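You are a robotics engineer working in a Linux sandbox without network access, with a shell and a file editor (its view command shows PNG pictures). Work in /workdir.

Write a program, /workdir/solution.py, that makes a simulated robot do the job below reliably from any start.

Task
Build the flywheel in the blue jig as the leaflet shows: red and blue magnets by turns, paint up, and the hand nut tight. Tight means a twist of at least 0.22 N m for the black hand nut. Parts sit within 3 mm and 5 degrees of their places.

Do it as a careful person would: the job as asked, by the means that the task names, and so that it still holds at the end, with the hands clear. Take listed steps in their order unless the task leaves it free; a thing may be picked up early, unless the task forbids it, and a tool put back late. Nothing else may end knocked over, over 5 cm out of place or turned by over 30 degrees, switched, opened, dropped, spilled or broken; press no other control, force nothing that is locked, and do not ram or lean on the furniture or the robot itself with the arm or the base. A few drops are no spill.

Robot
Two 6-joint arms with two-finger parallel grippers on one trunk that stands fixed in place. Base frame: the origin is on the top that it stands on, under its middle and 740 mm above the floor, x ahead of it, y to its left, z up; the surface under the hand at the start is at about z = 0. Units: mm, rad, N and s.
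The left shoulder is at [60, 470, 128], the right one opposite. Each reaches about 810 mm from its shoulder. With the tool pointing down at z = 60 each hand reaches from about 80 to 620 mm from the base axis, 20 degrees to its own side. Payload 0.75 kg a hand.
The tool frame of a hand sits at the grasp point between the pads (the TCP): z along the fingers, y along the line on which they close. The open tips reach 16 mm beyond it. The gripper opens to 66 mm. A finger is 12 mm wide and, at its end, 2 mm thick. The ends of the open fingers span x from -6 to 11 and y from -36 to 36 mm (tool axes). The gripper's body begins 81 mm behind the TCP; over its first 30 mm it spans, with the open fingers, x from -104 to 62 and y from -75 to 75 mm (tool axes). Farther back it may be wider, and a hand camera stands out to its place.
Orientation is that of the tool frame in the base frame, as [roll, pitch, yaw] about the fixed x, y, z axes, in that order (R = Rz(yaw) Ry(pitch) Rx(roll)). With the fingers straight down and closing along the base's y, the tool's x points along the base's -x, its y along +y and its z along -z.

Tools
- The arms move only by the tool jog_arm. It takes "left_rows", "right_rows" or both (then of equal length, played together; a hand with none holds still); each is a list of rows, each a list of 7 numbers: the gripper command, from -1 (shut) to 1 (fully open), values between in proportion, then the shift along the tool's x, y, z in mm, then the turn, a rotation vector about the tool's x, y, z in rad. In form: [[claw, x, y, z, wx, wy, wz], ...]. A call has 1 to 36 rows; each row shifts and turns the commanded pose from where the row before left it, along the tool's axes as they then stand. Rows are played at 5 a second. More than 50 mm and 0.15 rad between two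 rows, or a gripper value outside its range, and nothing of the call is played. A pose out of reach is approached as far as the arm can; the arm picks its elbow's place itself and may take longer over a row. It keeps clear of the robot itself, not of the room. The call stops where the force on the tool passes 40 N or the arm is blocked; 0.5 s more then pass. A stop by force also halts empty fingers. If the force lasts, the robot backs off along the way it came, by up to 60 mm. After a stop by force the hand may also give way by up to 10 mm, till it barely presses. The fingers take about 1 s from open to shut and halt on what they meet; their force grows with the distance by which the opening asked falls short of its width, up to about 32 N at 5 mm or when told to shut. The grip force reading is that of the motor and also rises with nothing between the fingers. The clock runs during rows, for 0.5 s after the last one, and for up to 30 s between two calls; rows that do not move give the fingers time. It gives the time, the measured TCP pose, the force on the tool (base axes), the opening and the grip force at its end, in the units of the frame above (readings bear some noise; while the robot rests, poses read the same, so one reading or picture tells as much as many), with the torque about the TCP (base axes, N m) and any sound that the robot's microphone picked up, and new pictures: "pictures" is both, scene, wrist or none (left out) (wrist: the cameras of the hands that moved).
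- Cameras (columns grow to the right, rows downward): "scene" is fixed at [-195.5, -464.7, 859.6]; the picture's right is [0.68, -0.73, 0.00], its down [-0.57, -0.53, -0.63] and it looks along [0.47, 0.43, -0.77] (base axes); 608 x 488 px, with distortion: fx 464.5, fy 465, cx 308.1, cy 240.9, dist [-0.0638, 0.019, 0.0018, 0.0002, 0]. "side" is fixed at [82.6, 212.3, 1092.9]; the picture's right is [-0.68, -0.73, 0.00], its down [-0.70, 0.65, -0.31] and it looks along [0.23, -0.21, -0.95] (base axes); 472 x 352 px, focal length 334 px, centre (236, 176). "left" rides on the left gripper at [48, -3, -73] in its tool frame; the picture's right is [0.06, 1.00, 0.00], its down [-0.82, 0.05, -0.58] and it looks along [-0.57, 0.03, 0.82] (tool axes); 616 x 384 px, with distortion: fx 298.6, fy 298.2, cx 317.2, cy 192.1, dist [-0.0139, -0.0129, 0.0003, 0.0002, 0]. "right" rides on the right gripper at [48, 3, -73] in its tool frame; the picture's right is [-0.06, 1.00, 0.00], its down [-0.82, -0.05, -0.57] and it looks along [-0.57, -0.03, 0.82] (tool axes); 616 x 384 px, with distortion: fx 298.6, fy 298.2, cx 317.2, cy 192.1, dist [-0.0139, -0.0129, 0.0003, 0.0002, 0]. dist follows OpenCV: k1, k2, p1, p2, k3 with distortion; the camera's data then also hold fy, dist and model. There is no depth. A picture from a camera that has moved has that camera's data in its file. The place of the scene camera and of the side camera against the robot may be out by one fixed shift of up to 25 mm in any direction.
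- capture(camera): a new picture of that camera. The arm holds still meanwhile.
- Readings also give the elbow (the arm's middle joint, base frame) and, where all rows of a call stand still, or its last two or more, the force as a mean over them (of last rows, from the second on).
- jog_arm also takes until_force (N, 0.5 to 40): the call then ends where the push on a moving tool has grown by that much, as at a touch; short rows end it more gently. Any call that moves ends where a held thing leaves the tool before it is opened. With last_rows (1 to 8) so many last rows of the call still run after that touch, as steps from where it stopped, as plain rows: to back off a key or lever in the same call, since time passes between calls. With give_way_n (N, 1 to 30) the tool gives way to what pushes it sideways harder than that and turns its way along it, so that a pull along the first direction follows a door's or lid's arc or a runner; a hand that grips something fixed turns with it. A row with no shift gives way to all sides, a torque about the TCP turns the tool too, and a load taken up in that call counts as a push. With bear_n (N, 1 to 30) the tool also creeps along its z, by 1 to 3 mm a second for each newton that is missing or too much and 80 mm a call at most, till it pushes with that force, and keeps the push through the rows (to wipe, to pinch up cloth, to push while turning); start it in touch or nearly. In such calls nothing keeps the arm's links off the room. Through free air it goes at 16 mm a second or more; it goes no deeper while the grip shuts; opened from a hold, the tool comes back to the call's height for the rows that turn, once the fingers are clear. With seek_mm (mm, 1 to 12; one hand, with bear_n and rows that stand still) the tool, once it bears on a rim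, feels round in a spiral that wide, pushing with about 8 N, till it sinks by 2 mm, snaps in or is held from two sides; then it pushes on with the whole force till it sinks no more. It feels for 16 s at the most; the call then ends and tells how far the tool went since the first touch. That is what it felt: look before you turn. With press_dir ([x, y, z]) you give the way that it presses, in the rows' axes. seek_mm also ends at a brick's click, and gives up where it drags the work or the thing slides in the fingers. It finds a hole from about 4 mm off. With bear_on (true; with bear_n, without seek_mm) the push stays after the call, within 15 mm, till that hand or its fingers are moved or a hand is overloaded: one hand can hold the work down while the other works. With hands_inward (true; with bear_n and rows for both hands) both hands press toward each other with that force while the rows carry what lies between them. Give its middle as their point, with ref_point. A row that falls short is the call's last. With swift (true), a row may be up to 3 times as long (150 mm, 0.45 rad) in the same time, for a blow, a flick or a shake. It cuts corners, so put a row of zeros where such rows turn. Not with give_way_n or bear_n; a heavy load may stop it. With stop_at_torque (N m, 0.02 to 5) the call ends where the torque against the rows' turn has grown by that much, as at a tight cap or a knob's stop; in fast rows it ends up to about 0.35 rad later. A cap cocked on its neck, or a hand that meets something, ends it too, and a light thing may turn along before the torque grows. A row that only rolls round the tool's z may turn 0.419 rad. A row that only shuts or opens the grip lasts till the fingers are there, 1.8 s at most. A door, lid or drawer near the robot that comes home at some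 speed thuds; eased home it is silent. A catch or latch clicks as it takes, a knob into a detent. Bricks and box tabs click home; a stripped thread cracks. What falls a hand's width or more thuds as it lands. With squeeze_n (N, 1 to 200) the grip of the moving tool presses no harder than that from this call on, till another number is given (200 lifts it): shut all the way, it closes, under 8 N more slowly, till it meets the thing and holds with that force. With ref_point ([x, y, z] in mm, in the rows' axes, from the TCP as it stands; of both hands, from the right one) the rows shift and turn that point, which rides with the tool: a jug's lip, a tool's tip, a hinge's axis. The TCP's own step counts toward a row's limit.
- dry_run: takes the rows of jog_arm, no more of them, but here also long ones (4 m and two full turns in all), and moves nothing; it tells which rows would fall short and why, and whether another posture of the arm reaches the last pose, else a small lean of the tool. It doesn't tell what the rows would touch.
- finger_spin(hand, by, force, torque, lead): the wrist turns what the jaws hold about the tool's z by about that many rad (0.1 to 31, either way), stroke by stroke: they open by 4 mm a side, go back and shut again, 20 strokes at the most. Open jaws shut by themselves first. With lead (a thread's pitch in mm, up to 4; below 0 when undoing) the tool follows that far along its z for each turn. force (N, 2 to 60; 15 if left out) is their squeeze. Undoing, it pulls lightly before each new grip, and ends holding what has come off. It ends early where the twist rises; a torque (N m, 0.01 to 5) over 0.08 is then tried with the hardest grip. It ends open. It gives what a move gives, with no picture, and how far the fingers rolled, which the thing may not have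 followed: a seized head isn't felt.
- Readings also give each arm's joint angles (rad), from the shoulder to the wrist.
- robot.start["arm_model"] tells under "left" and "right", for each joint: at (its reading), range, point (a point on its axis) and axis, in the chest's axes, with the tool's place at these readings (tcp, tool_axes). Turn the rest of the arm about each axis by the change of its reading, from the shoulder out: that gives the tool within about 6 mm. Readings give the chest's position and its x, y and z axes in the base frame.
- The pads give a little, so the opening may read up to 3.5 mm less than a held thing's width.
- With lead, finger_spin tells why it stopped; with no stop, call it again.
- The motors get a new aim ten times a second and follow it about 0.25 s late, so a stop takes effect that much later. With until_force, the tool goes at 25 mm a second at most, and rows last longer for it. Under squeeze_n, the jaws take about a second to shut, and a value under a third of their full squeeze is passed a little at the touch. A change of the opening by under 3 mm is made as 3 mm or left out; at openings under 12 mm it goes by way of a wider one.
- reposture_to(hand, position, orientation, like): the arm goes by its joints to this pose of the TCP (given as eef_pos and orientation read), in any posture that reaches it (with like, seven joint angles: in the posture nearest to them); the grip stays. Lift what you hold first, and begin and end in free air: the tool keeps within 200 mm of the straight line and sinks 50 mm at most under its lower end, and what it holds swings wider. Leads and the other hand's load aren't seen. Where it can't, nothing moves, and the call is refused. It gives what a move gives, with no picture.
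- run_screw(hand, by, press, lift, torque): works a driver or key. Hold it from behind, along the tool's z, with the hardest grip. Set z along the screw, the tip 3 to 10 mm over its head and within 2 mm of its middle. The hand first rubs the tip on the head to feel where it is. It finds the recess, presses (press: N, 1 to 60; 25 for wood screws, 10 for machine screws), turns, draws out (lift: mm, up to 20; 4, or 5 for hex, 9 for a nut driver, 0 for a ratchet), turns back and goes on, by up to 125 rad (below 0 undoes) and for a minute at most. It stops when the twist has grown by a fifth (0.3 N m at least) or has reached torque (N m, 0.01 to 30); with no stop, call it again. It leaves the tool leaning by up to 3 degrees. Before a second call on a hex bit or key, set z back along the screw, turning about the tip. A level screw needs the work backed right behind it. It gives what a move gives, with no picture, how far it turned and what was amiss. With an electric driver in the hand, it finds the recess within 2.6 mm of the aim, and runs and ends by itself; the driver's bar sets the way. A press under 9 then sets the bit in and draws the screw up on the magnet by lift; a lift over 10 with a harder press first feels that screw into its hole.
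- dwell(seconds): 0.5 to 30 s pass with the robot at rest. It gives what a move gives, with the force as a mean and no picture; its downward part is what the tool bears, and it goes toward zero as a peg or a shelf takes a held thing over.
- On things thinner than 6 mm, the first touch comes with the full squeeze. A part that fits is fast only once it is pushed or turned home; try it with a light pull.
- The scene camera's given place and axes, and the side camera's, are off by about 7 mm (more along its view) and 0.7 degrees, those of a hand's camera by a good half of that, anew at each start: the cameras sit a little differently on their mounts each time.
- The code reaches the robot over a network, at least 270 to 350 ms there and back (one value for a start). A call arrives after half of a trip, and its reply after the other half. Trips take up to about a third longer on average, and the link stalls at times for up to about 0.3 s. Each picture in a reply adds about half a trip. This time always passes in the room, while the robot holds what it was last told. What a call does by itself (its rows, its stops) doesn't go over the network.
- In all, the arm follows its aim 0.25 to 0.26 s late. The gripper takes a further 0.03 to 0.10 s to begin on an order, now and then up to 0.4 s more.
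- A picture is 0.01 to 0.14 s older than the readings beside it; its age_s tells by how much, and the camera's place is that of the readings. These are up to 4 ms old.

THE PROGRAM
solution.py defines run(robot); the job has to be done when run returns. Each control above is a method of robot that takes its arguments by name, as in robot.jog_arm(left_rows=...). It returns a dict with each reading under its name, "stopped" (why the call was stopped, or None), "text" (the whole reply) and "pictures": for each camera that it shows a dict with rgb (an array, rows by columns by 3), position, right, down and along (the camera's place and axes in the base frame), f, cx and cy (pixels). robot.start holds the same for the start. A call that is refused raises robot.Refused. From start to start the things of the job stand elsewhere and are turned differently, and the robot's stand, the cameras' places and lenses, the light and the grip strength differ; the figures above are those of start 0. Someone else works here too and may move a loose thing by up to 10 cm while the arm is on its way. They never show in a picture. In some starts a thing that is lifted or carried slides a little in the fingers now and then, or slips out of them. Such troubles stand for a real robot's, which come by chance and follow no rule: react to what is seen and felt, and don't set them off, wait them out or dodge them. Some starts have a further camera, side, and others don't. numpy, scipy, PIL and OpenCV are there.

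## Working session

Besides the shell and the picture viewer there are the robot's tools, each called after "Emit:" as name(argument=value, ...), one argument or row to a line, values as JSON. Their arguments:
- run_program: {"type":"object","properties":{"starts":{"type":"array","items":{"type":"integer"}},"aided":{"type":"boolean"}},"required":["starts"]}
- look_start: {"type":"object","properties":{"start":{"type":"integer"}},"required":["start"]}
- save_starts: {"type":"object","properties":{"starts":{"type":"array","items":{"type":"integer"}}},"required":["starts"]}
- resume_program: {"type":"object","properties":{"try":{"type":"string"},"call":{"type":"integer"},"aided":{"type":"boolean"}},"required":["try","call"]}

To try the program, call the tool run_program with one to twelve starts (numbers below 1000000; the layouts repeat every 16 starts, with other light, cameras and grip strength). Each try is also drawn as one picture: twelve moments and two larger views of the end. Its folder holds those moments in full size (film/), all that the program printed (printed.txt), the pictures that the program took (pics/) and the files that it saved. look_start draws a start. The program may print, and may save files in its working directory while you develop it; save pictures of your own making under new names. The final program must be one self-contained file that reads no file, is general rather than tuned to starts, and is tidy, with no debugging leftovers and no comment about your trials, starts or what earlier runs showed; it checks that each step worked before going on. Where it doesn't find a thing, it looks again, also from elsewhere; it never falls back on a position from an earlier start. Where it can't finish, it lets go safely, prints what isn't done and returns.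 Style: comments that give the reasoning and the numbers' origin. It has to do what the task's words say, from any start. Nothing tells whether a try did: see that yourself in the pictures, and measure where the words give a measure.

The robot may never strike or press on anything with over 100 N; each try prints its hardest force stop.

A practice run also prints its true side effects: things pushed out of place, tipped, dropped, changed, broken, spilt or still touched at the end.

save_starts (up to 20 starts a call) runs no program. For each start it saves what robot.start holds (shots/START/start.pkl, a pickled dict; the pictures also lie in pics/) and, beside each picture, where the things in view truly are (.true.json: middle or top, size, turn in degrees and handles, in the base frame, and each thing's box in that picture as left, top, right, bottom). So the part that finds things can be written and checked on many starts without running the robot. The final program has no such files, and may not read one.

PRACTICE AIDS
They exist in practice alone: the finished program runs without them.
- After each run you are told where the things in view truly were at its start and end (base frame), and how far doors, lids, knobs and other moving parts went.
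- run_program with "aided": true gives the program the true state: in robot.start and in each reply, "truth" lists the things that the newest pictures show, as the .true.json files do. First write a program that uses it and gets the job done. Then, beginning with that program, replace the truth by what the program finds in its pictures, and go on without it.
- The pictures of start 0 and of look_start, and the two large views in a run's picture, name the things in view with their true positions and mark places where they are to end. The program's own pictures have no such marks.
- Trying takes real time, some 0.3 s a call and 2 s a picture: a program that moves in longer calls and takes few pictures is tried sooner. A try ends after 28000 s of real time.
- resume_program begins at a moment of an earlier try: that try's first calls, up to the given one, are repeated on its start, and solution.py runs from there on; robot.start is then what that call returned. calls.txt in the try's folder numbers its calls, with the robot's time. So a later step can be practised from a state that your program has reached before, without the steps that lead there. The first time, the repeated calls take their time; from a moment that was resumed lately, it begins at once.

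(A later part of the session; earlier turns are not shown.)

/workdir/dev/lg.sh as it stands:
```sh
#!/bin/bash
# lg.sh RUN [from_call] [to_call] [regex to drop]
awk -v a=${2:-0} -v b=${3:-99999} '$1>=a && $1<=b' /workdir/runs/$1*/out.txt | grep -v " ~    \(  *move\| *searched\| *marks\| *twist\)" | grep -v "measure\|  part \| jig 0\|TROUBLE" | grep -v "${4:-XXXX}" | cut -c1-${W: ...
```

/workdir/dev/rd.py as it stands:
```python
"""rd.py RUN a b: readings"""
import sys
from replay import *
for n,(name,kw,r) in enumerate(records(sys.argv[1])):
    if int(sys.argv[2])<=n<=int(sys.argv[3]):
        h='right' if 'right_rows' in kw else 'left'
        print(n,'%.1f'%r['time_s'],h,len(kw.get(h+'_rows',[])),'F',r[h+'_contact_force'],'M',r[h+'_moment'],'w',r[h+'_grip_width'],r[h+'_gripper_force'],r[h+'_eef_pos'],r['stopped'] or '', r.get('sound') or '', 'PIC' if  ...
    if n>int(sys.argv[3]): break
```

View /tmp/m.png

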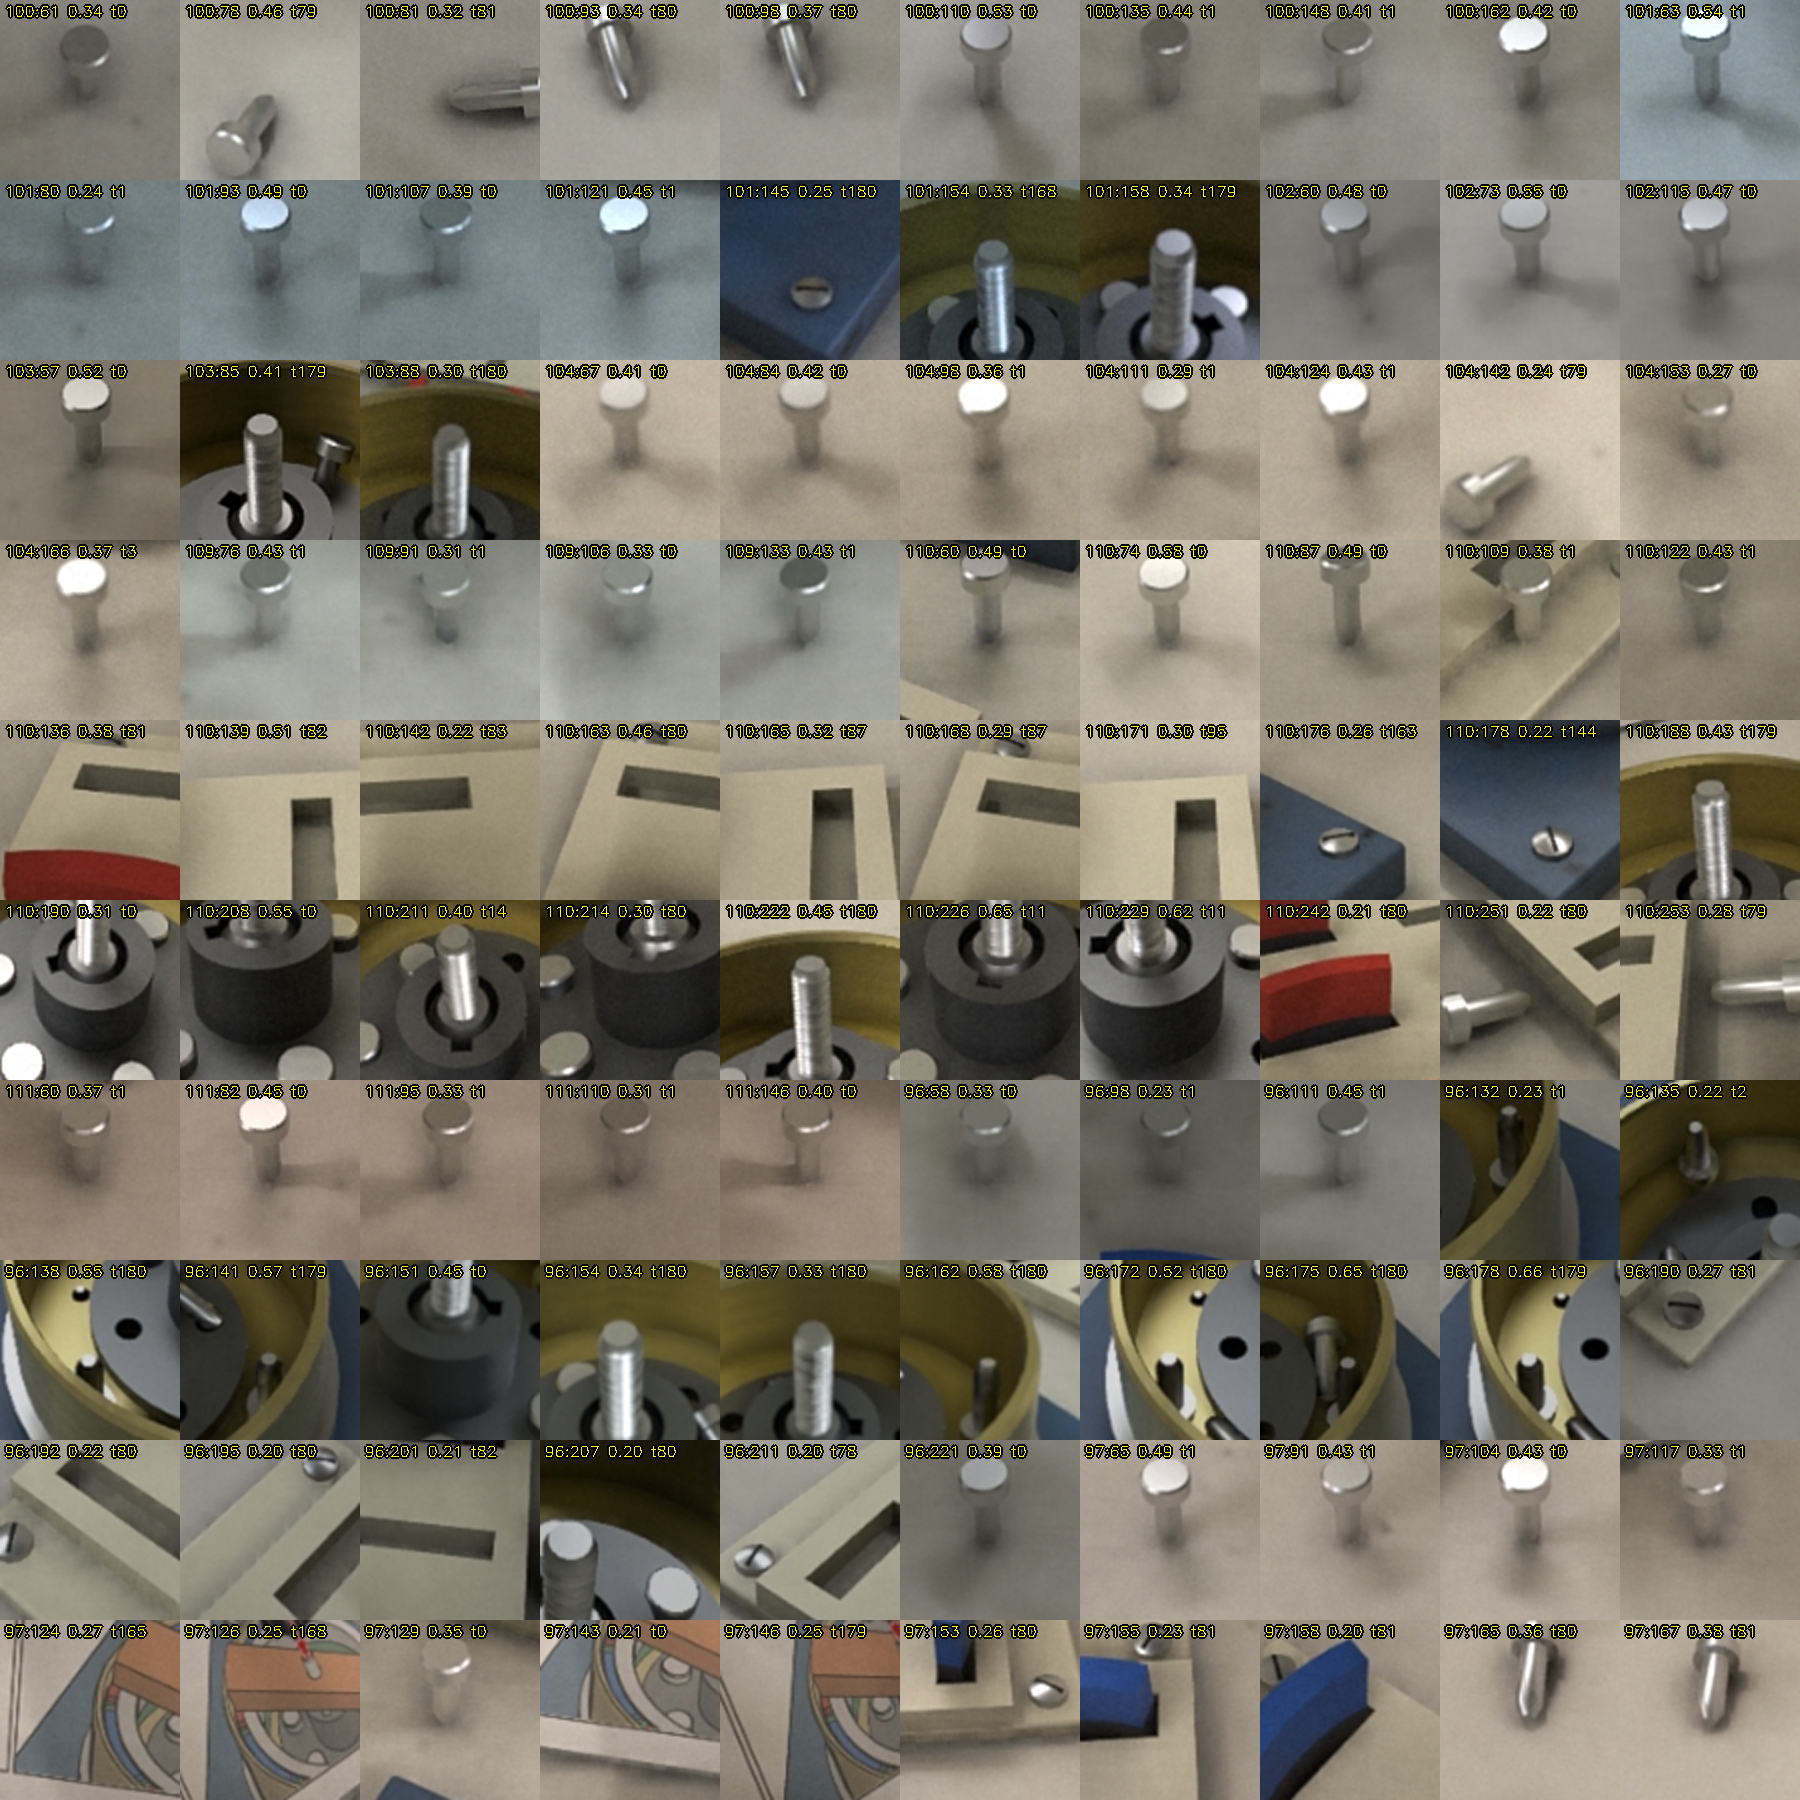

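```bash
cd /workdir; cat src/c_vision.py; sed -n 270,280p src/g_bench.py
```

```text
# ------------------------------------------------------------------ vision

DIRECTIONS = 8
# Hue (degrees: middle, half width), least saturation, and brightness (least, most) relative to the table.
COLOURS = {"red": (0, 11, .5, .15, 9), "orange": (22, 11, .6, .2, 9), "brass": (47, 14, .35, .2, 9),
           "green": (140, 30, .3, .12, 9), "blue": (218, 22, .27, .14, 9),
           "cream": (58, 25, .1, .6, 1.5), "black": (0, 360, -1, -1, .33), "grey": (0, 360, -1, .08, .72)}
# How far (px) from the model an edge is looked for, round by round.
FINE, COARSE = (2.5, 2, 1.5, 1.2, 1, .8, .8), (6, 5, 4, 3, 2.5, 2, 1.5, 1.2, 1, .8, .8)


def sample(image, uv):
    """The image's values at pixel positions of any shape, interpolated; 0 outside it."""
    flat = uv.reshape(-1, 2).astype(np.float32)
    rows = np.vstack([flat, np.zeros((256 - len(flat) % 256, 2), np.float32)]).reshape(-1, 256, 2)
    values = cv2.remap(image, rows, None, cv2.INTER_LINEAR).reshape(rows.shape[0] * 256, -1)
    return values[:len(flat)].reshape(uv.shape[:-1] + image.shape[2:])


def step_up(value, at, width):
    return np.clip((value - at) / width + .5, 0, 1)


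class Picture:
    """One picture with its lens, and what is worked out from it. `pose` is the camera's, and
    `free` marks the pixels that the fingers don't cover."""

    def __init__(self, data):
        self.rgb = data["rgb"]
        self.focal = np.array([data["f"], data.get("fy", data["f"])], float)
        self.centre = np.array([data["cx"], data["cy"]], float)
        self.lens = np.array(data.get("dist", np.zeros(5)), float)
        self.pose = shift(*data["position"])
        self.pose[:3, :3] = Rotation.from_matrix(np.array([data["right"], data["down"], data["along"]]).T).as_matrix()
        self.free = np.ones(self.rgb.shape[:2], np.uint8)
        self.maps = {}

    def forget(self):
        """Drops what is quickly worked out again, to save memory."""
        self.maps = {}
        for name in ("gradients", "hsv"):
            self.__dict__.pop(name, None)

    def pixels(self, points):
        """Where points given in the camera's frame show."""
        x = points[..., :2] / np.maximum(points[..., 2:], 1)
        r2, k = np.minimum((x * x).sum(-1, keepdims=True), 2.5), self.lens
        x = x * (1 + k[0] * r2 + k[1] * r2 * r2) + 2 * x[..., :1] * x[..., 1:] * k[[2, 3]] + (r2 + 2 * x * x) * k[[3, 2]]
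        return x * self.focal + self.centre

    def project(self, points):
        return self.pixels(apply(inverse(self.pose), points))

    def rays(self, uv):
        """Lines of sight in the camera's frame, scaled to depth 1."""
        x = ((np.asarray(uv, float) - self.centre) / self.focal).reshape(-1, 1, 2)
        x = cv2.undistortPoints(x, np.eye(3), self.lens).reshape(np.shape(uv))
        return np.concatenate([x, np.ones(x.shape[:-1] + (1,))], -1)

    def ground(self, uv, z):
        """Where the lines of sight through these pixels meet the height z."""
        rays = self.rays(uv) @ self.pose[:3, :3].T
        return self.pose[:3, 3] + rays * (z - self.pose[2, 3]) / np.minimum(rays[..., 2:], -1e-3)

    def inside(self, uv, border=3):
        return ((uv > border) & (uv < np.array(self.rgb.shape[1::-1]) - 1 - border)).all(-1)

    def sees(self, points):
        uv = self.project(points)
        return self.inside(uv) & (sample(self.free, uv) > 0)

    def cover(self, corners, mask=None, grow=2):
        """Clears the mask (by default `free`) over the convex body with these corners, given in the camera's frame."""
        corners = corners[corners[:, 2] > 8]
        if len(corners) > 2:
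            hull = cv2.convexHull(np.clip(self.pixels(corners), -5e3, 5e3).round().astype(np.int32))
            cv2.fillConvexPoly(self.free if mask is None else mask, hull, 0)
            cv2.polylines(self.free if mask is None else mask, [hull], True, 0, 2 * grow + 1)

    @cached_property
    def gradients(self):
        """Colour gradients (x, y) at a fine and a coarse scale. Shadows and stains are as steep
        at both, true edges only at the fine one."""
        image = self.rgb.astype(np.float32)
        blurred = [cv2.GaussianBlur(image, (0, 0), sigma) for sigma in (.6, 2.5)]
        return [[cv2.Sobel(b, -1, dx, 1 - dx, scale=1 / 8) for dx in (1, 0)] for b in blurred]

    @cached_property
    def faintest(self):
        """The gradient that counts as half an edge: a little over the grain of this camera."""
        grain = np.median(abs(self.gradients[0][0][::4, ::4] - self.gradients[1][0][::4, ::4]))
        return max(.7, 2.2 * grain)

    @cached_property
    def edge_maps(self):
        """For each direction of the normal, how surely (0 to 255) a sharp edge runs within a pixel."""
        strengths = []
        x, y = np.meshgrid(np.arange(-3., 4), np.arange(-3., 4))
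        mean = np.full((1, 3), 1 / 3)
        for a in np.arange(DIRECTIONS) * np.pi / DIRECTIONS:
            c, s = np.cos(a), np.sin(a)
            along = np.exp(-(x * c + y * s) ** 2 / .4 - (y * c - x * s) ** 2 / 4).astype(np.float32)
            fine, coarse = (cv2.addWeighted(gx, c, gy, s, 0) for gx, gy in self.gradients)
            fine = cv2.filter2D(fine, -1, along / along.sum())
            strengths.append([cv2.sqrt(cv2.transform(g * g, mean)) for g in (fine, coarse)])
        strongest = np.max([fine for fine, _ in strengths], 0) + 1e-3
        maps = []
        for fine, coarse in strengths:
            sharp = np.maximum(fine - coarse, 0) ** 2
            aligned = np.square(np.square(np.square(fine / strongest)))
            sure = 255 * aligned * sharp / (sharp + self.faintest ** 2)
            maps.append(cv2.GaussianBlur(cv2.dilate(sure, np.ones((3, 3))) * .6 + sure * .4, (0, 0), .6).astype(np.uint8))
        return np.array(maps)

    @cached_property
    def hsv(self):
        """Hue, saturation and brightness, with the table (the common pale colour) taken as white."""
        some = self.rgb[::6, ::6][self.free[::6, ::6] > 0].astype(np.float32)
        level = some.max(1)
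        pale = some[(some.min(1) > .7 * level) & (level >= np.median(level))]
        white = np.median(pale, 0) if len(pale) > 30 else np.full(3, 170)
        return cv2.cvtColor(cv2.blur(self.rgb, (3, 3)).astype(np.float32) / white.astype(np.float32), cv2.COLOR_RGB2HSV)

    def colour(self, name):
        """How surely (0 to 255) each pixel has that colour."""
        if name not in self.maps:
            middle, half, least, darkest, brightest = COLOURS[name]
            hue, saturation, value = cv2.split(self.hsv)
            sure = (step_up(-abs(wrapped(hue - middle, 360)), -half, 8) * step_up(saturation, least, .15)
                    * step_up(value, darkest, .08) * step_up(-value, -brightest, .15))
            if least < 0:  # the neutral tones; the colour of very dark pixels is mostly grain
                sure *= step_up(-saturation * value, -.13, .08)
            self.maps[name] = (255 * sure).astype(np.uint8)
        return self.maps[name]


class Sighting:
    """A rigid group of shapes in one picture.

    `camera` is the camera's pose in the frame in which poses are given (the table's, or the tool's
    for a held part). `members` are (shape, pose in the group) and `screens` (shape, pose) are things
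    that may hide them. For a held part the fingers are among the screens, as some of it is in front."""

    def __init__(self, picture, camera, members, screens=(), held=False):
        self.picture, self.to_camera, self.eye = picture, inverse(camera), camera[:3, 3]
        self.members = [(members, np.eye(4))] if isinstance(members, Shape) else members
        self.screens, self.held = screens, held
        self.middle = apply(self.members[0][1], self.members[0][0].middle)
        self.radius = self.members[0][0].radius

    def unhidden(self, pose, points):
        """Which of these points of the group show."""
        world = apply(pose, points)
        shown = np.ones(len(points), bool)
        for shape, place in [(s, pose @ p) for s, p in self.members] + list(self.screens):
            back = inverse(place)
            shown &= ~shape.hides(apply(back, world), apply(back, self.eye))
        return shown

    def edges(self, pose):
        eye = apply(inverse(pose), self.eye)
        edges = np.vstack([carried(p, s.outline(apply(inverse(p), eye))) for s, p in self.members])
        end_on = abs((unit(eye - edges[:, :3]) * edges[:, 3:]).sum(1)) > .97
        return edges[self.unhidden(pose, edges[:, :3]) & ~end_on]

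    def spots(self, pose):
        found = []
        for shape, place in self.members:
            for colour, points in shape.spots.items():
                points = apply(place, points)
                found.append((colour, points[self.unhidden(pose, points)]))
        return found

    def drawn(self, pose, edges):
        """Pixel positions and normals of edges."""
        M = self.to_camera @ pose
        uv = self.picture.pixels(apply(M, edges[:, :3]))
        along = unit(self.picture.pixels(apply(M, edges[:, :3] + .1 * edges[:, 3:])) - uv)
        return uv, along[:, ::-1] * (-1, 1)

    def usable(self, uv):
        return self.picture.inside(uv) & (self.held | (sample(self.picture.free, uv) > 0))

    def slide(self, pose, reach):
        """Slides the group's image by up to `reach` mm. Returns the best likeness (0 to 1) and the pose for it."""
        picture, M = self.picture, self.to_camera @ pose
        middle = apply(M, self.middle)
        r = int(np.clip(reach * picture.focal[0] / max(middle[2], 30), 1, 90))
        stride = 1 + r // 24
        uv, normals = self.drawn(pose, self.edges(pose))
        bins = np.round(np.arctan2(normals[:, 1], normals[:, 0]) * DIRECTIONS / np.pi).astype(int) % DIRECTIONS
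        edge_terms = [(picture.edge_maps[k], uv[bins == k]) for k in range(DIRECTIONS)]
        colour_terms = [(picture.colour(c), picture.pixels(apply(M, p))) for c, p in self.spots(pose)]
        likeness = self.mean_of(edge_terms, r, stride)
        if colour_terms:
            likeness = likeness * (.25 + .75 * self.mean_of(colour_terms, r, stride))
        row, column = np.unravel_index(likeness.argmax(), likeness.shape)
        ray = picture.rays(picture.pixels(middle) + stride * np.array([column, row]) - r)
        # A held part keeps its distance from the camera, a resting one its height.
        level = UP if self.held else self.to_camera[:3, 2]
        move = ray * (middle @ level) / (ray @ level + 1e-9) - middle
        return likeness.max(), shift(*self.to_camera[:3, :3].T @ move) @ pose

    def mean_of(self, terms, r, stride):
        """For each shift, the mean of the maps under their points. A point that can't be seen counts
        as a little against, so that a mere corner that happens to fit doesn't win."""
        height, width = self.picture.free.shape
        steps = np.arange(-r, r + 1, stride)
        (total, seen), count = np.zeros((2, len(steps), len(steps))), 0
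        for image, uv in terms:
            count += len(uv)
            if len(uv):
                u, v = (np.clip(uv[:, i], -999, 1999).round().astype(int)[:, None] + steps for i in (0, 1))
                ok = ((v >= 2) & (v < height - 2))[:, :, None] & ((u >= 2) & (u < width - 2))[:, None, :]
                index = np.clip(v, 0, height - 1)[:, :, None] * width + np.clip(u, 0, width - 1)[:, None, :]
                if not self.held:
                    ok &= self.picture.free.take(index) > 0
                total += (image.take(index) * ok).sum(0) / 255
                seen += ok.sum(0)
        return total / (.75 * seen + .25 * count + 1)

    def search(self, poses, reach, keep=1):
        """The likeliest of the poses, each slid into place, as (likeness, pose), best first.
        The look of a thing changes as it slides, so the better ones are drawn anew and slid again."""
        found = sorted((self.slide(pose, reach) for pose in poses), key=lambda f: -f[0])
        if reach > 4:
            found = sorted((self.slide(pose, 3) for _, pose in found[:max(keep, 8)]), key=lambda f: -f[0])
        return found[:keep]

    def match(self, uv, normals, tolerance):
        """For each model point, the way along its normal to the likeliest edge, and its weight (0 to 1)."""
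        steps = np.arange(-1, 1.01, 1 / round(5 * max(tolerance, 1))) * 2.5 * max(tolerance, 1)
        at = uv[:, None] + normals[:, None] * steps[:, None]
        along = normals[:, None, ::-1] * (-1.2, 1.2)

        def slope(gradient, points):
            return sample(gradient[0], points) * normals[:, None, :1] + sample(gradient[1], points) * normals[:, None, 1:]

        fine = norm(sum(slope(self.picture.gradients[0], at + k * along) for k in (-1, 0, 1))) / 3 ** 1.5
        coarse = norm(slope(self.picture.gradients[1], at)) / 3 ** .5
        before, peak, after = fine[:, :-2], fine[:, 1:-1], fine[:, 2:]
        between = np.clip(.5 * (before - after) / np.minimum(before - 2 * peak + after, -1e-6), -1, 1)
        offsets = steps[1:-1] + between * (steps[1] - steps[0])
        sharp = np.maximum(peak - coarse[:, 1:-1], 0) ** 2
        weights = ((peak >= before) & (peak > after)) * np.exp(-.5 * (offsets / tolerance) ** 2)
        weights *= sharp / (sharp + (1.5 * self.picture.faintest) ** 2)
        best = np.arange(len(uv)), weights.argmax(1)
        return offsets[best], weights[best]

    def refine(self, pose, sigma, prior=None, tolerances=FINE):
        """Fits the edges, starting at `pose`, while `sigma` holds the group near `prior`."""
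        prior = pose if prior is None else prior
        fit, edges = Fit(pose), None
        for i, tolerance in enumerate(tolerances):
            if i % 3 == 0:
                edges = self.edges(pose)
                shown = len(edges)
                edges = edges[self.usable(self.drawn(pose, edges)[0])]
            if len(edges) < 8:
                return Fit(pose)
            uv, normals = self.drawn(pose, edges)
            offsets, weights = self.match(uv, normals, tolerance)
            points = apply(pose, edges[:, :3])
            moved = self.picture.pixels(apply(self.to_camera, points + .01 * np.eye(3)[:, None]))
            by_shift = ((moved - uv) * normals).sum(-1).T / .01
            J = np.c_[by_shift, np.cross(points - apply(pose, self.middle), by_shift)]
            # Neighbouring points share their errors, so each counts as good to no better than the tolerance.
            weighted = J.T * weights / tolerance ** 2
            information, pull = weighted @ J, weighted @ offsets
            step = np.linalg.solve(information + np.diag(sigma ** -2.),
                                   pull + difference(pose, prior, self.middle) / sigma ** 2)
            pose = nudged(pose, step, self.middle)
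            fit = Fit(pose, weights, len(edges) / shown, information, pull - information @ step)
        return fit

    def best(self, poses, reach, sigma, keep=3):
        """The fit that the picture supports best, from the likeliest of these poses."""
        fits = [self.refine(pose, sigma, tolerances=COARSE[3:]) for _, pose in self.search(poses, reach, keep)]
        fit = max(fits, key=lambda f: f.evidence)
        fit.likeness = self.slide(fit.pose, .1)[0]
        return fit


class Fit:
    """A fitted pose; the share of the edges in view that were found (`support`), and the share of the
    edges that were in view (`seen`). `information` and `pull` keep what the picture alone says."""

    def __init__(self, pose, weights=np.zeros(1), seen=0., information=None, pull=None):
        self.pose, self.support, self.seen = pose, weights.mean(), seen
        self.evidence = (weights - .3).sum()  # an edge at a wrong place finds a weight of about 0.3
        self.information, self.pull, self.likeness = information, pull, 0.

    @property
    def mark(self):
        return self.likeness * self.support
                if view is source or near and view.share(shape, pose) > .9 and len(sighting.edges(pose)) > 15:
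                    marks.append(sighting.slide(pose, 3 + 2 * norm((view.doubt(point) + source.doubt(point))[:3]))[0])
            parts.append(Part(kind, pose, (np.mean(marks) + likeness) / 2))
        for view in views:
            view.picture.forget()
        return [part for part in sorted(parts, key=lambda p: -p.likeness) if part.likeness > .22]

    def scan(self, views, kind, wanted):
        """Takes the likeliest parts of the kind in these views into the list of loose ones."""
        self.loose += self.judge(kind, [found for view in views for found in self.candidates(view, kind)], views)[:wanted]
```

```bash
cd /workdir; sed -n 1,255p src/b_shapes.py
```

```text
# ------------------------------------------------------------------ shapes
# All sizes were measured by fitting these models to close-ups from several sides.
# A part's origin is the middle of its underside, as it sits in the flywheel.

ANY_RADIUS = (0, 0, -1e4, 1e4)


def tube(r0, r1, z0, z1, x=0., y=0., cuts=()):
    """A solid is up to six planes (normal, offset) and a ring (middle, inner and outer radius)."""
    return [(0, 0, -1, -z0), (0, 0, 1, z1), *cuts], (x, y, r0 or -1e4, r1)


def block(x0, x1, y0, y1, z0, z1, place=np.eye(4)):
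    normals = np.vstack([-np.eye(3), np.eye(3)]) @ place[:3, :3].T
    return np.c_[normals, np.array([-x0, -y0, -z0, x1, y1, z1]) + normals @ place[:3, 3]], ANY_RADIUS


def arc(r, z, x=0., y=0., span=(0, 2 * np.pi), step=3.):
    """Edges are rows of a point and the edge's direction there."""
    n = max(3, round(r * (span[1] - span[0]) / step))
    a = span[0] + (span[1] - span[0]) * (np.arange(n) + .5) / n
    return np.c_[x + r * np.cos(a), y + r * np.sin(a), np.full(n, z), -np.sin(a), np.cos(a), np.zeros(n)]


def line(a, b, step=3.):
    a, b = np.array(a, float), np.array(b, float)
    n = max(2, round(norm(b - a) / step))
    return np.c_[a + np.outer((np.arange(n) + .5) / n, b - a), np.tile(unit(b - a), (n, 1))]


def rectangle(x0, x1, y0, y1, z, step=4.):
    corners = [(x0, y0, z), (x1, y0, z), (x1, y1, z), (x0, y1, z)]
    return np.vstack([line(corners[i - 1], corners[i], step) for i in range(4)])


def carried(M, edges):
    return np.c_[apply(M, edges[:, :3]), edges[:, 3:] @ M[:3, :3].T]


def repeated(edges, n, first=0.):
    return np.vstack([carried(rot(2, first + 2 * np.pi * k / n), edges) for k in range(n)])


class Shape:
    """Solids (for hiding and for collisions), sharp edges, and spots of known colour on the surface. The
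    outlines of barrels (r, z0, z1) depend on the eye; so do those of brims (r, z), where a barrel tapers off."""

    def __init__(self, solids, edges=(), barrels=(), spots=None, brims=()):
        self.planes = np.tile([0, 0, 1, 1e4], (len(solids), 6, 1))
        for planes, (given, _) in zip(self.planes, solids):
            planes[:len(given)] = np.array(given) / norm(np.array(given)[:, :3])[:, None]
        self.rings = np.array([ring for _, ring in solids], float)
        self.edges = np.vstack([np.zeros((0, 6)), *edges])
        self.barrels, self.brims = barrels, brims
        self.spots = {colour: np.array(points, float)[:, :3] for colour, points in (spots or {}).items()}
        points = self.edges[:, :3] if len(self.edges) else np.zeros((1, 3))
        self.corners, self.middle = points, (points.min(0) + points.max(0)) / 2
        self.radius = norm(points - self.middle).max() if len(self.edges) else np.inf

    @cached_property
    def bound(self):
        """The radius of a ball about the middle that holds all of it."""
        return max(self.radius, norm(self.corners - self.middle).max())

    @cached_property
    def filled(self):
        """The same without its bores."""
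        shape = copy(self)
        shape.rings = np.c_[self.rings[:, :2], np.full(len(self.rings), -1e4), self.rings[:, 3]]
        return shape

    def marked(self, edges):
        """The same with these edges alone."""
        shape = copy(self)
        shape.edges, shape.barrels, shape.spots = edges, (), {}
        return shape

    def outline(self, eye):
        edges = [self.edges]
        for r, z0, z1 in self.barrels:
            half = np.arccos(min(r / (norm(eye[:2]) + 1e-9), 1))
            if half > .3:
                side = line((r, 0, z0), (r, 0, z1), max(1.2, r / 12))
                edges += [carried(rot(2, np.arctan2(eye[1], eye[0]) + a), side) for a in (-half, half)]
        if norm(eye[:2]) < .7 * eye[2]:
            edges += [arc(r, z, step=1) for r, z in self.brims]
        return np.vstack(edges)

    def distance(self, points):
        """Lower bound on the distance to the shape; negative inside it."""
        flat = points.reshape(-1, 3)
        best = np.full(len(flat), np.inf)
        for planes, (x, y, r0, r1) in zip(self.planes, self.rings):
            d = (planes[:, :3] @ flat.T - planes[:, 3:]).max(0)
            r = np.hypot(flat[:, 0] - x, flat[:, 1] - y)
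            best = np.minimum(best, np.maximum(d, np.maximum(r - r1, r0 - r)))
        return best.reshape(points.shape[:-1])

    def hides(self, points, eye, skin=.12):
        """Whether the shape, less a skin so that it spares its own edges, lies between point and eye."""
        rays = eye - points
        room = self.planes[..., 3:] - skin - self.planes[..., :3] @ points.T
        rate = self.planes[..., :3] @ rays.T + 1e-9
        t = room / rate
        enter = np.maximum(np.where(rate < 0, t, 0).max(1), 0)
        leave = np.minimum(np.where(rate > 0, t, 1).min(1), 1)
        start = points[:, :2] - self.rings[:, None, :2]
        a, b, c = (rays[:, :2] ** 2).sum(-1) + 1e-9, (start * rays[:, :2]).sum(-1), (start ** 2).sum(-1)
        first, last, least = (np.sqrt(abs(a * t * t + 2 * b * t + c))
                              for t in (enter, leave, np.clip(-b / a, enter, leave)))
        return ((enter < leave) & (least < self.rings[:, 3:] - skin)
                & (np.maximum(first, last) > self.rings[:, 2:3] + skin)).any(0)


def rivet_holes(r, z):
    return repeated(arc(r, z, 27, step=1.8), 6, 30 * DEG)


PLATE_TOP, DISC_TOP, SHAFT_TOP, STUD_TOP = 14., 30., 57., 86.5
JIG = Shape(
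    [block(-80, 80, -80, 80, 0, PLATE_TOP), tube(0, 59.1, 0, DISC_TOP), tube(0, 12.8, 0, DISC_TOP + 3),
     tube(0, 8.5, 0, SHAFT_TOP - 2), tube(0, 4, 0, STUD_TOP - 1), tube(0, 3, 0, STUD_TOP),
     block(-11.2, 0, -2, 2, 0, DISC_TOP + 21)],
    [rectangle(-79.9, 79.9, -79.9, 79.9, PLATE_TOP, 6), arc(59.1, DISC_TOP, step=4), rivet_holes(3.8, DISC_TOP),
     arc(3, STUD_TOP, step=1.5)],
    [(4, SHAFT_TOP + 3, STUD_TOP - 2)],
    spots={"blue": np.vstack([rectangle(-72, 72, -72, 72, PLATE_TOP, 24), repeated(arc(78, PLATE_TOP, span=(.6, 1), step=10), 4)])})
JIG.corners = np.vstack([JIG.corners, grid([-80, 80], [-80, 80], [0]), (0, 0, STUD_TOP)])

PIN_HOLES = repeated(arc(2.45, 4, 39.2, step=1), 2)
CUP = Shape(
    [tube(52.2, 55.5, 0, 32), tube(53.6, 55, 0, 34), tube(13.4, 55.5, 0, 4)],
    [arc(55.3, 33.3, step=5), arc(53.4, 34, step=7), arc(55.3, .5, step=9), arc(13.4, 4), rivet_holes(3.4, 4), PIN_HOLES],
    [(55.5, 3, 31)], {"brass": np.vstack([arc(20, 4, step=12), arc(46, 4, step=20), arc(55.5, 17, step=20)])})

KEYWAY = np.vstack([line((-8.8, y, 24), (-11.7, y, 24), .7) for y in (-2.4, 2.4)] + [line((-11.7, -2.2, 24), (-11.7, 2.2, 24), .7)])
HUB = Shape(
    [tube(8.83, 36, 0, 5), tube(8.83, 15.45, 0, 24)],
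    [arc(36.2, 5, step=4), arc(36.2, 0, step=5), rivet_holes(3.3, 5), arc(15.45, 24),
     arc(8.83, 24, span=(-2.85, 2.85), step=2), KEYWAY],
    [(15.45, 8, 23)], {"grey": np.vstack([arc(33, 5, step=14), arc(13.5, 24, step=10)])})

RIVET = Shape(
    [tube(0, 5.5, 17.5, 21.3), tube(0, 4.9, 17.5, 22), tube(0, 3, 4, 18), tube(0, 1.7, 0, 18)],
    [arc(4.9, 22, step=1.1), arc(5.5, 17.5, step=1.5), arc(1.7, 0, step=2)],
    [(5.5, 17.7, 21), (3, 4, 17.5)], brims=[(3, 4)])

# The cage's ribs have a roof each, whose ridge is level with the rim. One solid makes two opposite ribs.
RIB = np.vstack([line((45.5, 0, 26), (51.4, 0, 26), 2)] + [line((51.4, s, 21.5), (51.4, y, z), step)
                                                          for s in (-2.4, 2.4) for y, z, step in ((s, 3, 4), (0, 26, 2))])
RIB_FACES = np.array([(0, s, rise, top) for s in (-1, 1) for rise, top in ((0, 2.4), (.53, 13.8))])
CAGE = Shape(
    [tube(42.6, 44.6, 0, 25), tube(43, 44, 0, 26), tube(42.6, 51.4, 0, 1.2)]
    + [tube(43, 51.4, 0, 26, cuts=RIB_FACES @ rot(2, (22.5 + 45 * k) * DEG)) for k in range(4)],
    [arc(51.4, 1.2, step=5), arc(44.1, 26, step=4), arc(42.9, 26, step=4), arc(42.6, 0, step=5), repeated(RIB, 8, 22.5 * DEG)],
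    spots={"green": np.vstack([arc(42.6, 13, step=16), arc(43.6, 26, step=16), repeated(arc(44.6, 13, span=(-.2, .2)), 8),
                               repeated(line((47, 0, 26), (50, 0, 26)), 8, 22.5 * DEG)])})

# A magnet is an arc of the ring that the eight make; its origin is the arc's middle and x points outward.
POCKET_RADIUS, MAGNET_ANGLE = 48.4, 18.55 * DEG


def magnet_shape(colour):
    a, x = MAGNET_ANGLE, -POCKET_RADIUS
    inner, outer = POCKET_RADIUS - 3, POCKET_RADIUS + 3
    edges = [arc(r, z, x, span=(-a, a), step=2.5) for r in (inner, outer) for z in (0, 11, 24)]
    spots = {colour: [arc(POCKET_RADIUS, 24, x, span=(-.9 * a, .9 * a), step=4)], "black": []}
    for name, z in ((colour, 20), (colour, 15), ("black", 7), ("black", 3)):
        spots[name] += [arc(r, z, x, span=(-.9 * a, .9 * a), step=6) for r in (inner, outer)]
    spots["black"].append(arc(POCKET_RADIUS, 0, x, span=(-.9 * a, .9 * a), step=4))
    for end in (-a, a):
        face = [line((inner, 0, z), (outer, 0, z), 2) for z in (0, 11, 24)]
        face += [line((r, 0, 0), (r, 0, 24), 2.5) for r in (inner, outer)]
        edges.append(carried(shift(x) @ rot(2, end), np.vstack(face)))
    ends = [(-np.sin(a), s * np.cos(a), 0, POCKET_RADIUS * np.sin(a)) for s in (-1, 1)]
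    return Shape([tube(inner, outer, 0, 24, x, cuts=ends)], edges, spots={c: np.vstack(p) for c, p in spots.items()})


LINER = Shape(
    [tube(40, 42, 0, 15), tube(40.4, 47.5, 14.5, 16)],
    [arc(47.5, 15.6, step=4), arc(40.4, 16, step=4), arc(40, 0, step=5), arc(41.6, 0, step=5)], [(42, 3, 13)])

BAR_END = np.arcsin(12 / 50.5)
BAR = Shape(
    [tube(4.4, 50.5, 0, 12, cuts=[(0, -1, 0, 12), (0, 1, 0, 12)])],
    [arc(4.4, z, step=1.5) for z in (0, 12)]
    + [repeated(np.vstack([line((-49, 12, z), (49, 12, z), 4), arc(50.5, z, span=(-BAR_END, BAR_END), step=2)]), 2)
       for z in (0, 12)],
    spots={"orange": np.vstack([rectangle(-45, 45, -8, 8, z, 12) for z in (0, 12)] + [rectangle(-49, 49, -12, 12, 6, 12)])})

# The nut's knob is a disc with six lobes, the first along x, over a brass boss.
NUT_RADIUS = 18.3
NUT = Shape(
    [tube(4.3, 15, 8, 22), tube(4, 8.5, 0, 9)]
    + [block(10, NUT_RADIUS - .3, -4, 4, 8, 22, rot(2, 60 * k * DEG)) for k in range(6)],
    [arc(4.3, 22, step=2), arc(8.5, 0)]
    + [repeated(arc(NUT_RADIUS, z, span=(-13 * DEG, 13 * DEG), step=1.8), 6) for z in (8, 22)]
    + [repeated(arc(6.55, z, 21.55, span=(130 * DEG, 230 * DEG), step=2), 6, 30 * DEG) for z in (8, 22)],
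    spots={"black": np.vstack([arc(8, 22, step=8), arc(13, 22, step=8), arc(13, 8, step=8),
                               repeated(line((NUT_RADIUS, 0, 11), (NUT_RADIUS, 0, 19), 4), 6)])})


def rack_shape(half_x, half_y, openings):
    """A tray with a flange at each end that is screwed down in its corners."""
    ends, top = half_x + 17.7, RACK_TOP
    shape = Shape([block(-half_x, half_x, -half_y, half_y, 0, top), block(-ends, ends, -half_y, half_y, 0, FLANGE_TOP)],
                  [rectangle(-half_x, half_x, -half_y, half_y, top, 6), rectangle(-ends, ends, -half_y, half_y, FLANGE_TOP, 8),
                   *openings])
    shape.screws = np.c_[grid([9.5 - ends, ends - 9.5], [9 - half_y, half_y - 9]), np.full(4, FLANGE_TOP + 1)]
    return shape


RACK_TOP, FLANGE_TOP = 14., 5.
SLOTS, SOCKETS = grid([-63, -21, 21, 63], [-28, 28]), grid([-40, 0, 40], [-18, 18])
MAGNET_RACK = rack_shape(75, 52, [rectangle(x - 4.5, x + 4.5, y - 17.1, y + 17.1, RACK_TOP, 5) for x, y in SLOTS])
RIVET_RACK = rack_shape(52.1, 30, [arc(3.2, RACK_TOP, x, y, step=1.8) for x, y in SOCKETS])


def leaflet_shape(lean=30 * DEG, half=210., height=310.):
    """The board on its wedge; the origin is the middle of its foot, x points away from the reader.
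    Its marks are the frame, the panels' lines and the dark blue jigs in the last two panels."""
    board = rot(1, lean)

    def strokes(*corners):
        return carried(board, np.vstack([line((0, *a), (0, *b), 7) for a, b in zip(corners, corners[1:])]))

    edges = [strokes((half, 185), (half, 0), (-half, 0), (-half, 185)), strokes((-5.4, 36), (-68.7, 13.4), (-96.5, 60)),
             strokes((-118, 11.4), (-186.7, 11.4), (-186.7, 80), (-118, 80), (-118, 11.4))]
    edges += [strokes((y, 7), (y, 181)) for y in (-101, 0, 101)] + [strokes((-202, z), (202, z)) for z in (94, 181)]
    blue = np.vstack([grid([0], [-124, -181], [18, 31, 60, 74]), [(0, -20, 37), (0, -64, 22), (0, -78, 41), (0, -88, 57)]])
    wedge = [(0, 0, -1, 0), (0, 0, 1, height * np.cos(lean)), (1, 0, 0, 190), (0, 1, 0, half), (0, -1, 0, half),
             (-np.cos(lean), 0, np.sin(lean), 0)]
    shape = Shape([(wedge, ANY_RADIUS)], edges, spots={"blue": apply(board, blue)})
    shape.corners = np.vstack([apply(board, grid([0], [-half, half], [0, height])), grid([190], [-half, half], [0])])
    return shape


LEAFLET = leaflet_shape()

# Fingers, in the tool frame: where the pads end, and how the faces slope back from there.
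TIP, PAD_NEAR, PAD_FAR, TIP_THICKNESS = 14.6, 9.1, -.9, 1.63
NEAR_SLOPE, FAR_SLOPE, OUTER_SLOPE, INNER_SLOPE = .197, .36, .457, .1
PAD_MIDDLE = (PAD_NEAR + PAD_FAR) / 2
FULL_OPENING = 66.


def finger_point(opening, side, near, outer, back):
    """A point `back` mm from the tip; `near` (the camera's side) and `outer` run from 0 to 1 across the blade."""
    x = near * (PAD_NEAR + NEAR_SLOPE * back) + (1 - near) * (PAD_FAR - FAR_SLOPE * back)
    y = outer * (TIP_THICKNESS + OUTER_SLOPE * back) + (1 - outer) * INNER_SLOPE * back
    return np.stack([x, side * (opening / 2 - .12 + y), TIP - back], -1)
```

```bash
cd /workdir; W=170 dev/lg.sh 018_start103 62 95 " jig \|guide\| fit \|  at \|marks" | head -50; cd dev; python3 rd.py 018_start103 63 68;  python3 rd.py 018_start103 88 98 | cut -c1-260
```

```text
62 272 ~       truth steel rivet [270.0, 90.0, 67.0] yaw 86.0 tilt 1
62 272    feel 0.71 1.00 [0.1 -0.1 -0.1|0.4 0.3 -0.2] 
62 272    over [-0.2 2.0 34.7|-0.2 -0.7 0.2]
63 275 ~       truth steel rivet [271.0, 88.0, 54.0] yaw 86.0 tilt 1
63 275    feel 0.75 1.00 [-0.1 0.1 0.1|-0.6 -0.2 0.2] 
63 275    over [0.4 -0.3 21.0|-0.1 0.7 -0.0]
64 277 ~       truth steel rivet [271.0, 88.0, 42.0] yaw 84.0 tilt 2
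64 277    feel 0.92 1.00 [0.0 -0.0 -0.0|-0.0 -0.1 0.0] 
64 277    depth 9.7 [0.3 0.1 9.7|-0.0 -0.1 -0.2]
65 278 ~       truth steel rivet [271.0, 87.0, 35.0] yaw 85.0 tilt 2
65 278    sink to 3.5
65 278    feel 0.00 0.00 [0.0 0.0 0.0|0.0 0.0 0.0] 
65 278    depth 2.7 [-0.1 -0.3 2.7|-0.2 0.3 -0.1]
66 281 ~       truth flywheel hub [270.0, 59.0, 46.0] yaw -94.0 tilt 0
66 281 ~       truth steel rivet [271.0, 88.0, 44.0] yaw 78.0 tilt 17
67 283 ~       truth steel rivet [272.0, 89.0, 44.0] yaw 78.0 tilt 29
68 287    check seated 0.06 = 0.29 0.21, 1.00 [0.9 -0.2 -0.1|0.0 0.1 -0.5] proud 0.18 = 0.43 0.41 [1.1 -0.3 3.1|-0.7 0.1 -0.5]
70 294 ~       truth steel rivet [272.0, 89.0, 44.0] yaw 81.0 tilt 30
71 295 ~       truth steel rivet [272.0, 90.0, 44.0] yaw 83.0 tilt 32
71 295    pressed to 11.9 of -1.9
72 297 ~       truth steel rivet [272.0, 90.0, 44.0] yaw 83.0 tilt 31
73 301    check seated 0.11 = 0.36 0.30, 1.00 [0.6 0.9 0.3|-0.0 0.0 -0.5] proud 0.16 = 0.39 0.42 [2.3 -0.6 13.0|-0.4 -3.5 -0.5]
76 311    pressed to 11.5 of 7.9
77 313 ~       truth steel rivet [273.0, 90.0, 44.0] yaw 80.0 tilt 33
78 319    check seated 0.10 = 0.31 0.31, 1.00 [0.6 0.2 0.1|0.0 0.0 -0.5] proud 0.13 = 0.35 0.36 [0.9 1.2 8.8|-2.3 -1.1 -0.5]
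78 319 TAKE OUT rivet
78 319 SEARCH rivet [273.11  59.62   0.  ] 120
80 325   found rivet 0.57 (284.5 112.8 32.3 t80.0 h-72.0)
83 338   found rivet 0.63 (271.1 57.7 80.0 t180.0 h0.0)
85 349 PART rivet 1.41 (275.1 58.3 76.9 t179.2 h16.6) None
88 378    plan cost 1.7 lean 2 opening 16.0 goal (122.8 5.6 22.0 t180.0 h0.0)
91 390    grip 7.2 of 11.0
63 274.6 right 5 F [7.7, 22.2, 1.4] M [-0.33, 0.0, 0.0] w 9.6 32.6 [271.3, 91.1, 73.1]   PIC
64 276.7 right 5 F [3.3, 7.0, 3.7] M [-0.28, 0.06, 0.02] w 9.6 33.0 [270.6, 91.6, 61.8]   PIC
65 278.5 right 4 F [-2.0, -4.9, 2.7] M [-0.11, -0.08, 0.02] w 9.6 33.2 [270.4, 91.2, 54.8]   PIC
66 281.0 right 1 F [1.3, 3.9, 1.0] M [-0.1, -0.03, 0.0] w 15.6 0.1 [272.5, 92.8, 64.0]   
67 283.2 right 7 F [-8.2, -23.3, -5.8] M [0.21, -0.2, 0.03] w 15.6 0.0 [273.5, 93.0, 121.9]   
68 287.1 right 15 F [0.5, 2.9, 4.9] M [-0.23, 0.19, -0.09] w 66.0 0.0 [258.3, 77.3, 97.4]   PIC
88 377.8 left 20 F [6.5, -8.7, -0.7] M [0.1, 0.16, -0.03] w 66.0 0.0 [264.7, 95.1, 123.2]   PIC
89 386.2 left 12 F [-5.5, 10.7, -1.6] M [-0.24, 0.0, -0.03] w 16.4 0.0 [276.8, 69.1, 105.5]   PIC
90 388.3 left 5 F [0.7, -1.8, 5.4] M [0.19, 0.2, 0.06] w 16.4 0.1 [278.1, 66.3, 76.1]   
91 389.8 left 1 F [-2.7, 7.0, 1.2] M [-0.46, -0.16, -0.02] w 7.2 33.0 [276.6, 65.6, 75.2]   
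92 391.5 left 6 F [-0.1, 0.0, 6.7] M [-0.15, 0.1, -0.01] w 7.2 32.5 [276.2, 66.3, 76.7] stopped in row 5 (left hand): the force on the tool passed its limit at 54 N (the readings are from after the stop); the commanded pose is now the measured one  PIC
93 392.7 left 1 F [0.1, -2.6, 5.1] M [0.41, 0.31, 0.01] w 7.2 33.0 [276.2, 66.3, 76.7]   
94 394.5 left 6 F [1.3, -1.3, 5.6] M [-0.24, 0.06, -0.04] w 7.2 33.2 [276.1, 66.4, 77.7] stopped in row 5 (left hand): the force on the tool passed its limit at 53 N (the readings are from after the stop); the commanded pose is now the measured one  
95 395.5 left 1 F [1.4, -4.1, 5.4] M [0.4, 0.32, 0.01] w 7.2 33.0 [276.1, 66.4, 77.7]   
96 397.2 left 5 F [3.3, -6.4, 10.0] M [0.49, 0.18, -0.02] w 7.2 32.8 [275.9, 67.4, 79.8] stopped in row 5 (left hand): the force on the tool passed its limit at 54 N (the readings are from after the stop); the commanded pose is now the measured one  
97 398.2 left 1 F [2.9, -5.4, 9.2] M [0.52, 0.18, -0.02] w 7.2 33.1 [275.9, 67.4, 79.8]   
98 400.0 left 5 F [1.4, -2.7, 5.0] M [-0.17, -0.08, -0.03] w 7.2 32.8 [275.9, 67.4, 80.3] stopped in row 5 (left hand): the force on the tool passed its limit at 54 N (the readings are from after the stop); the commanded pose is now the measured one  
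```

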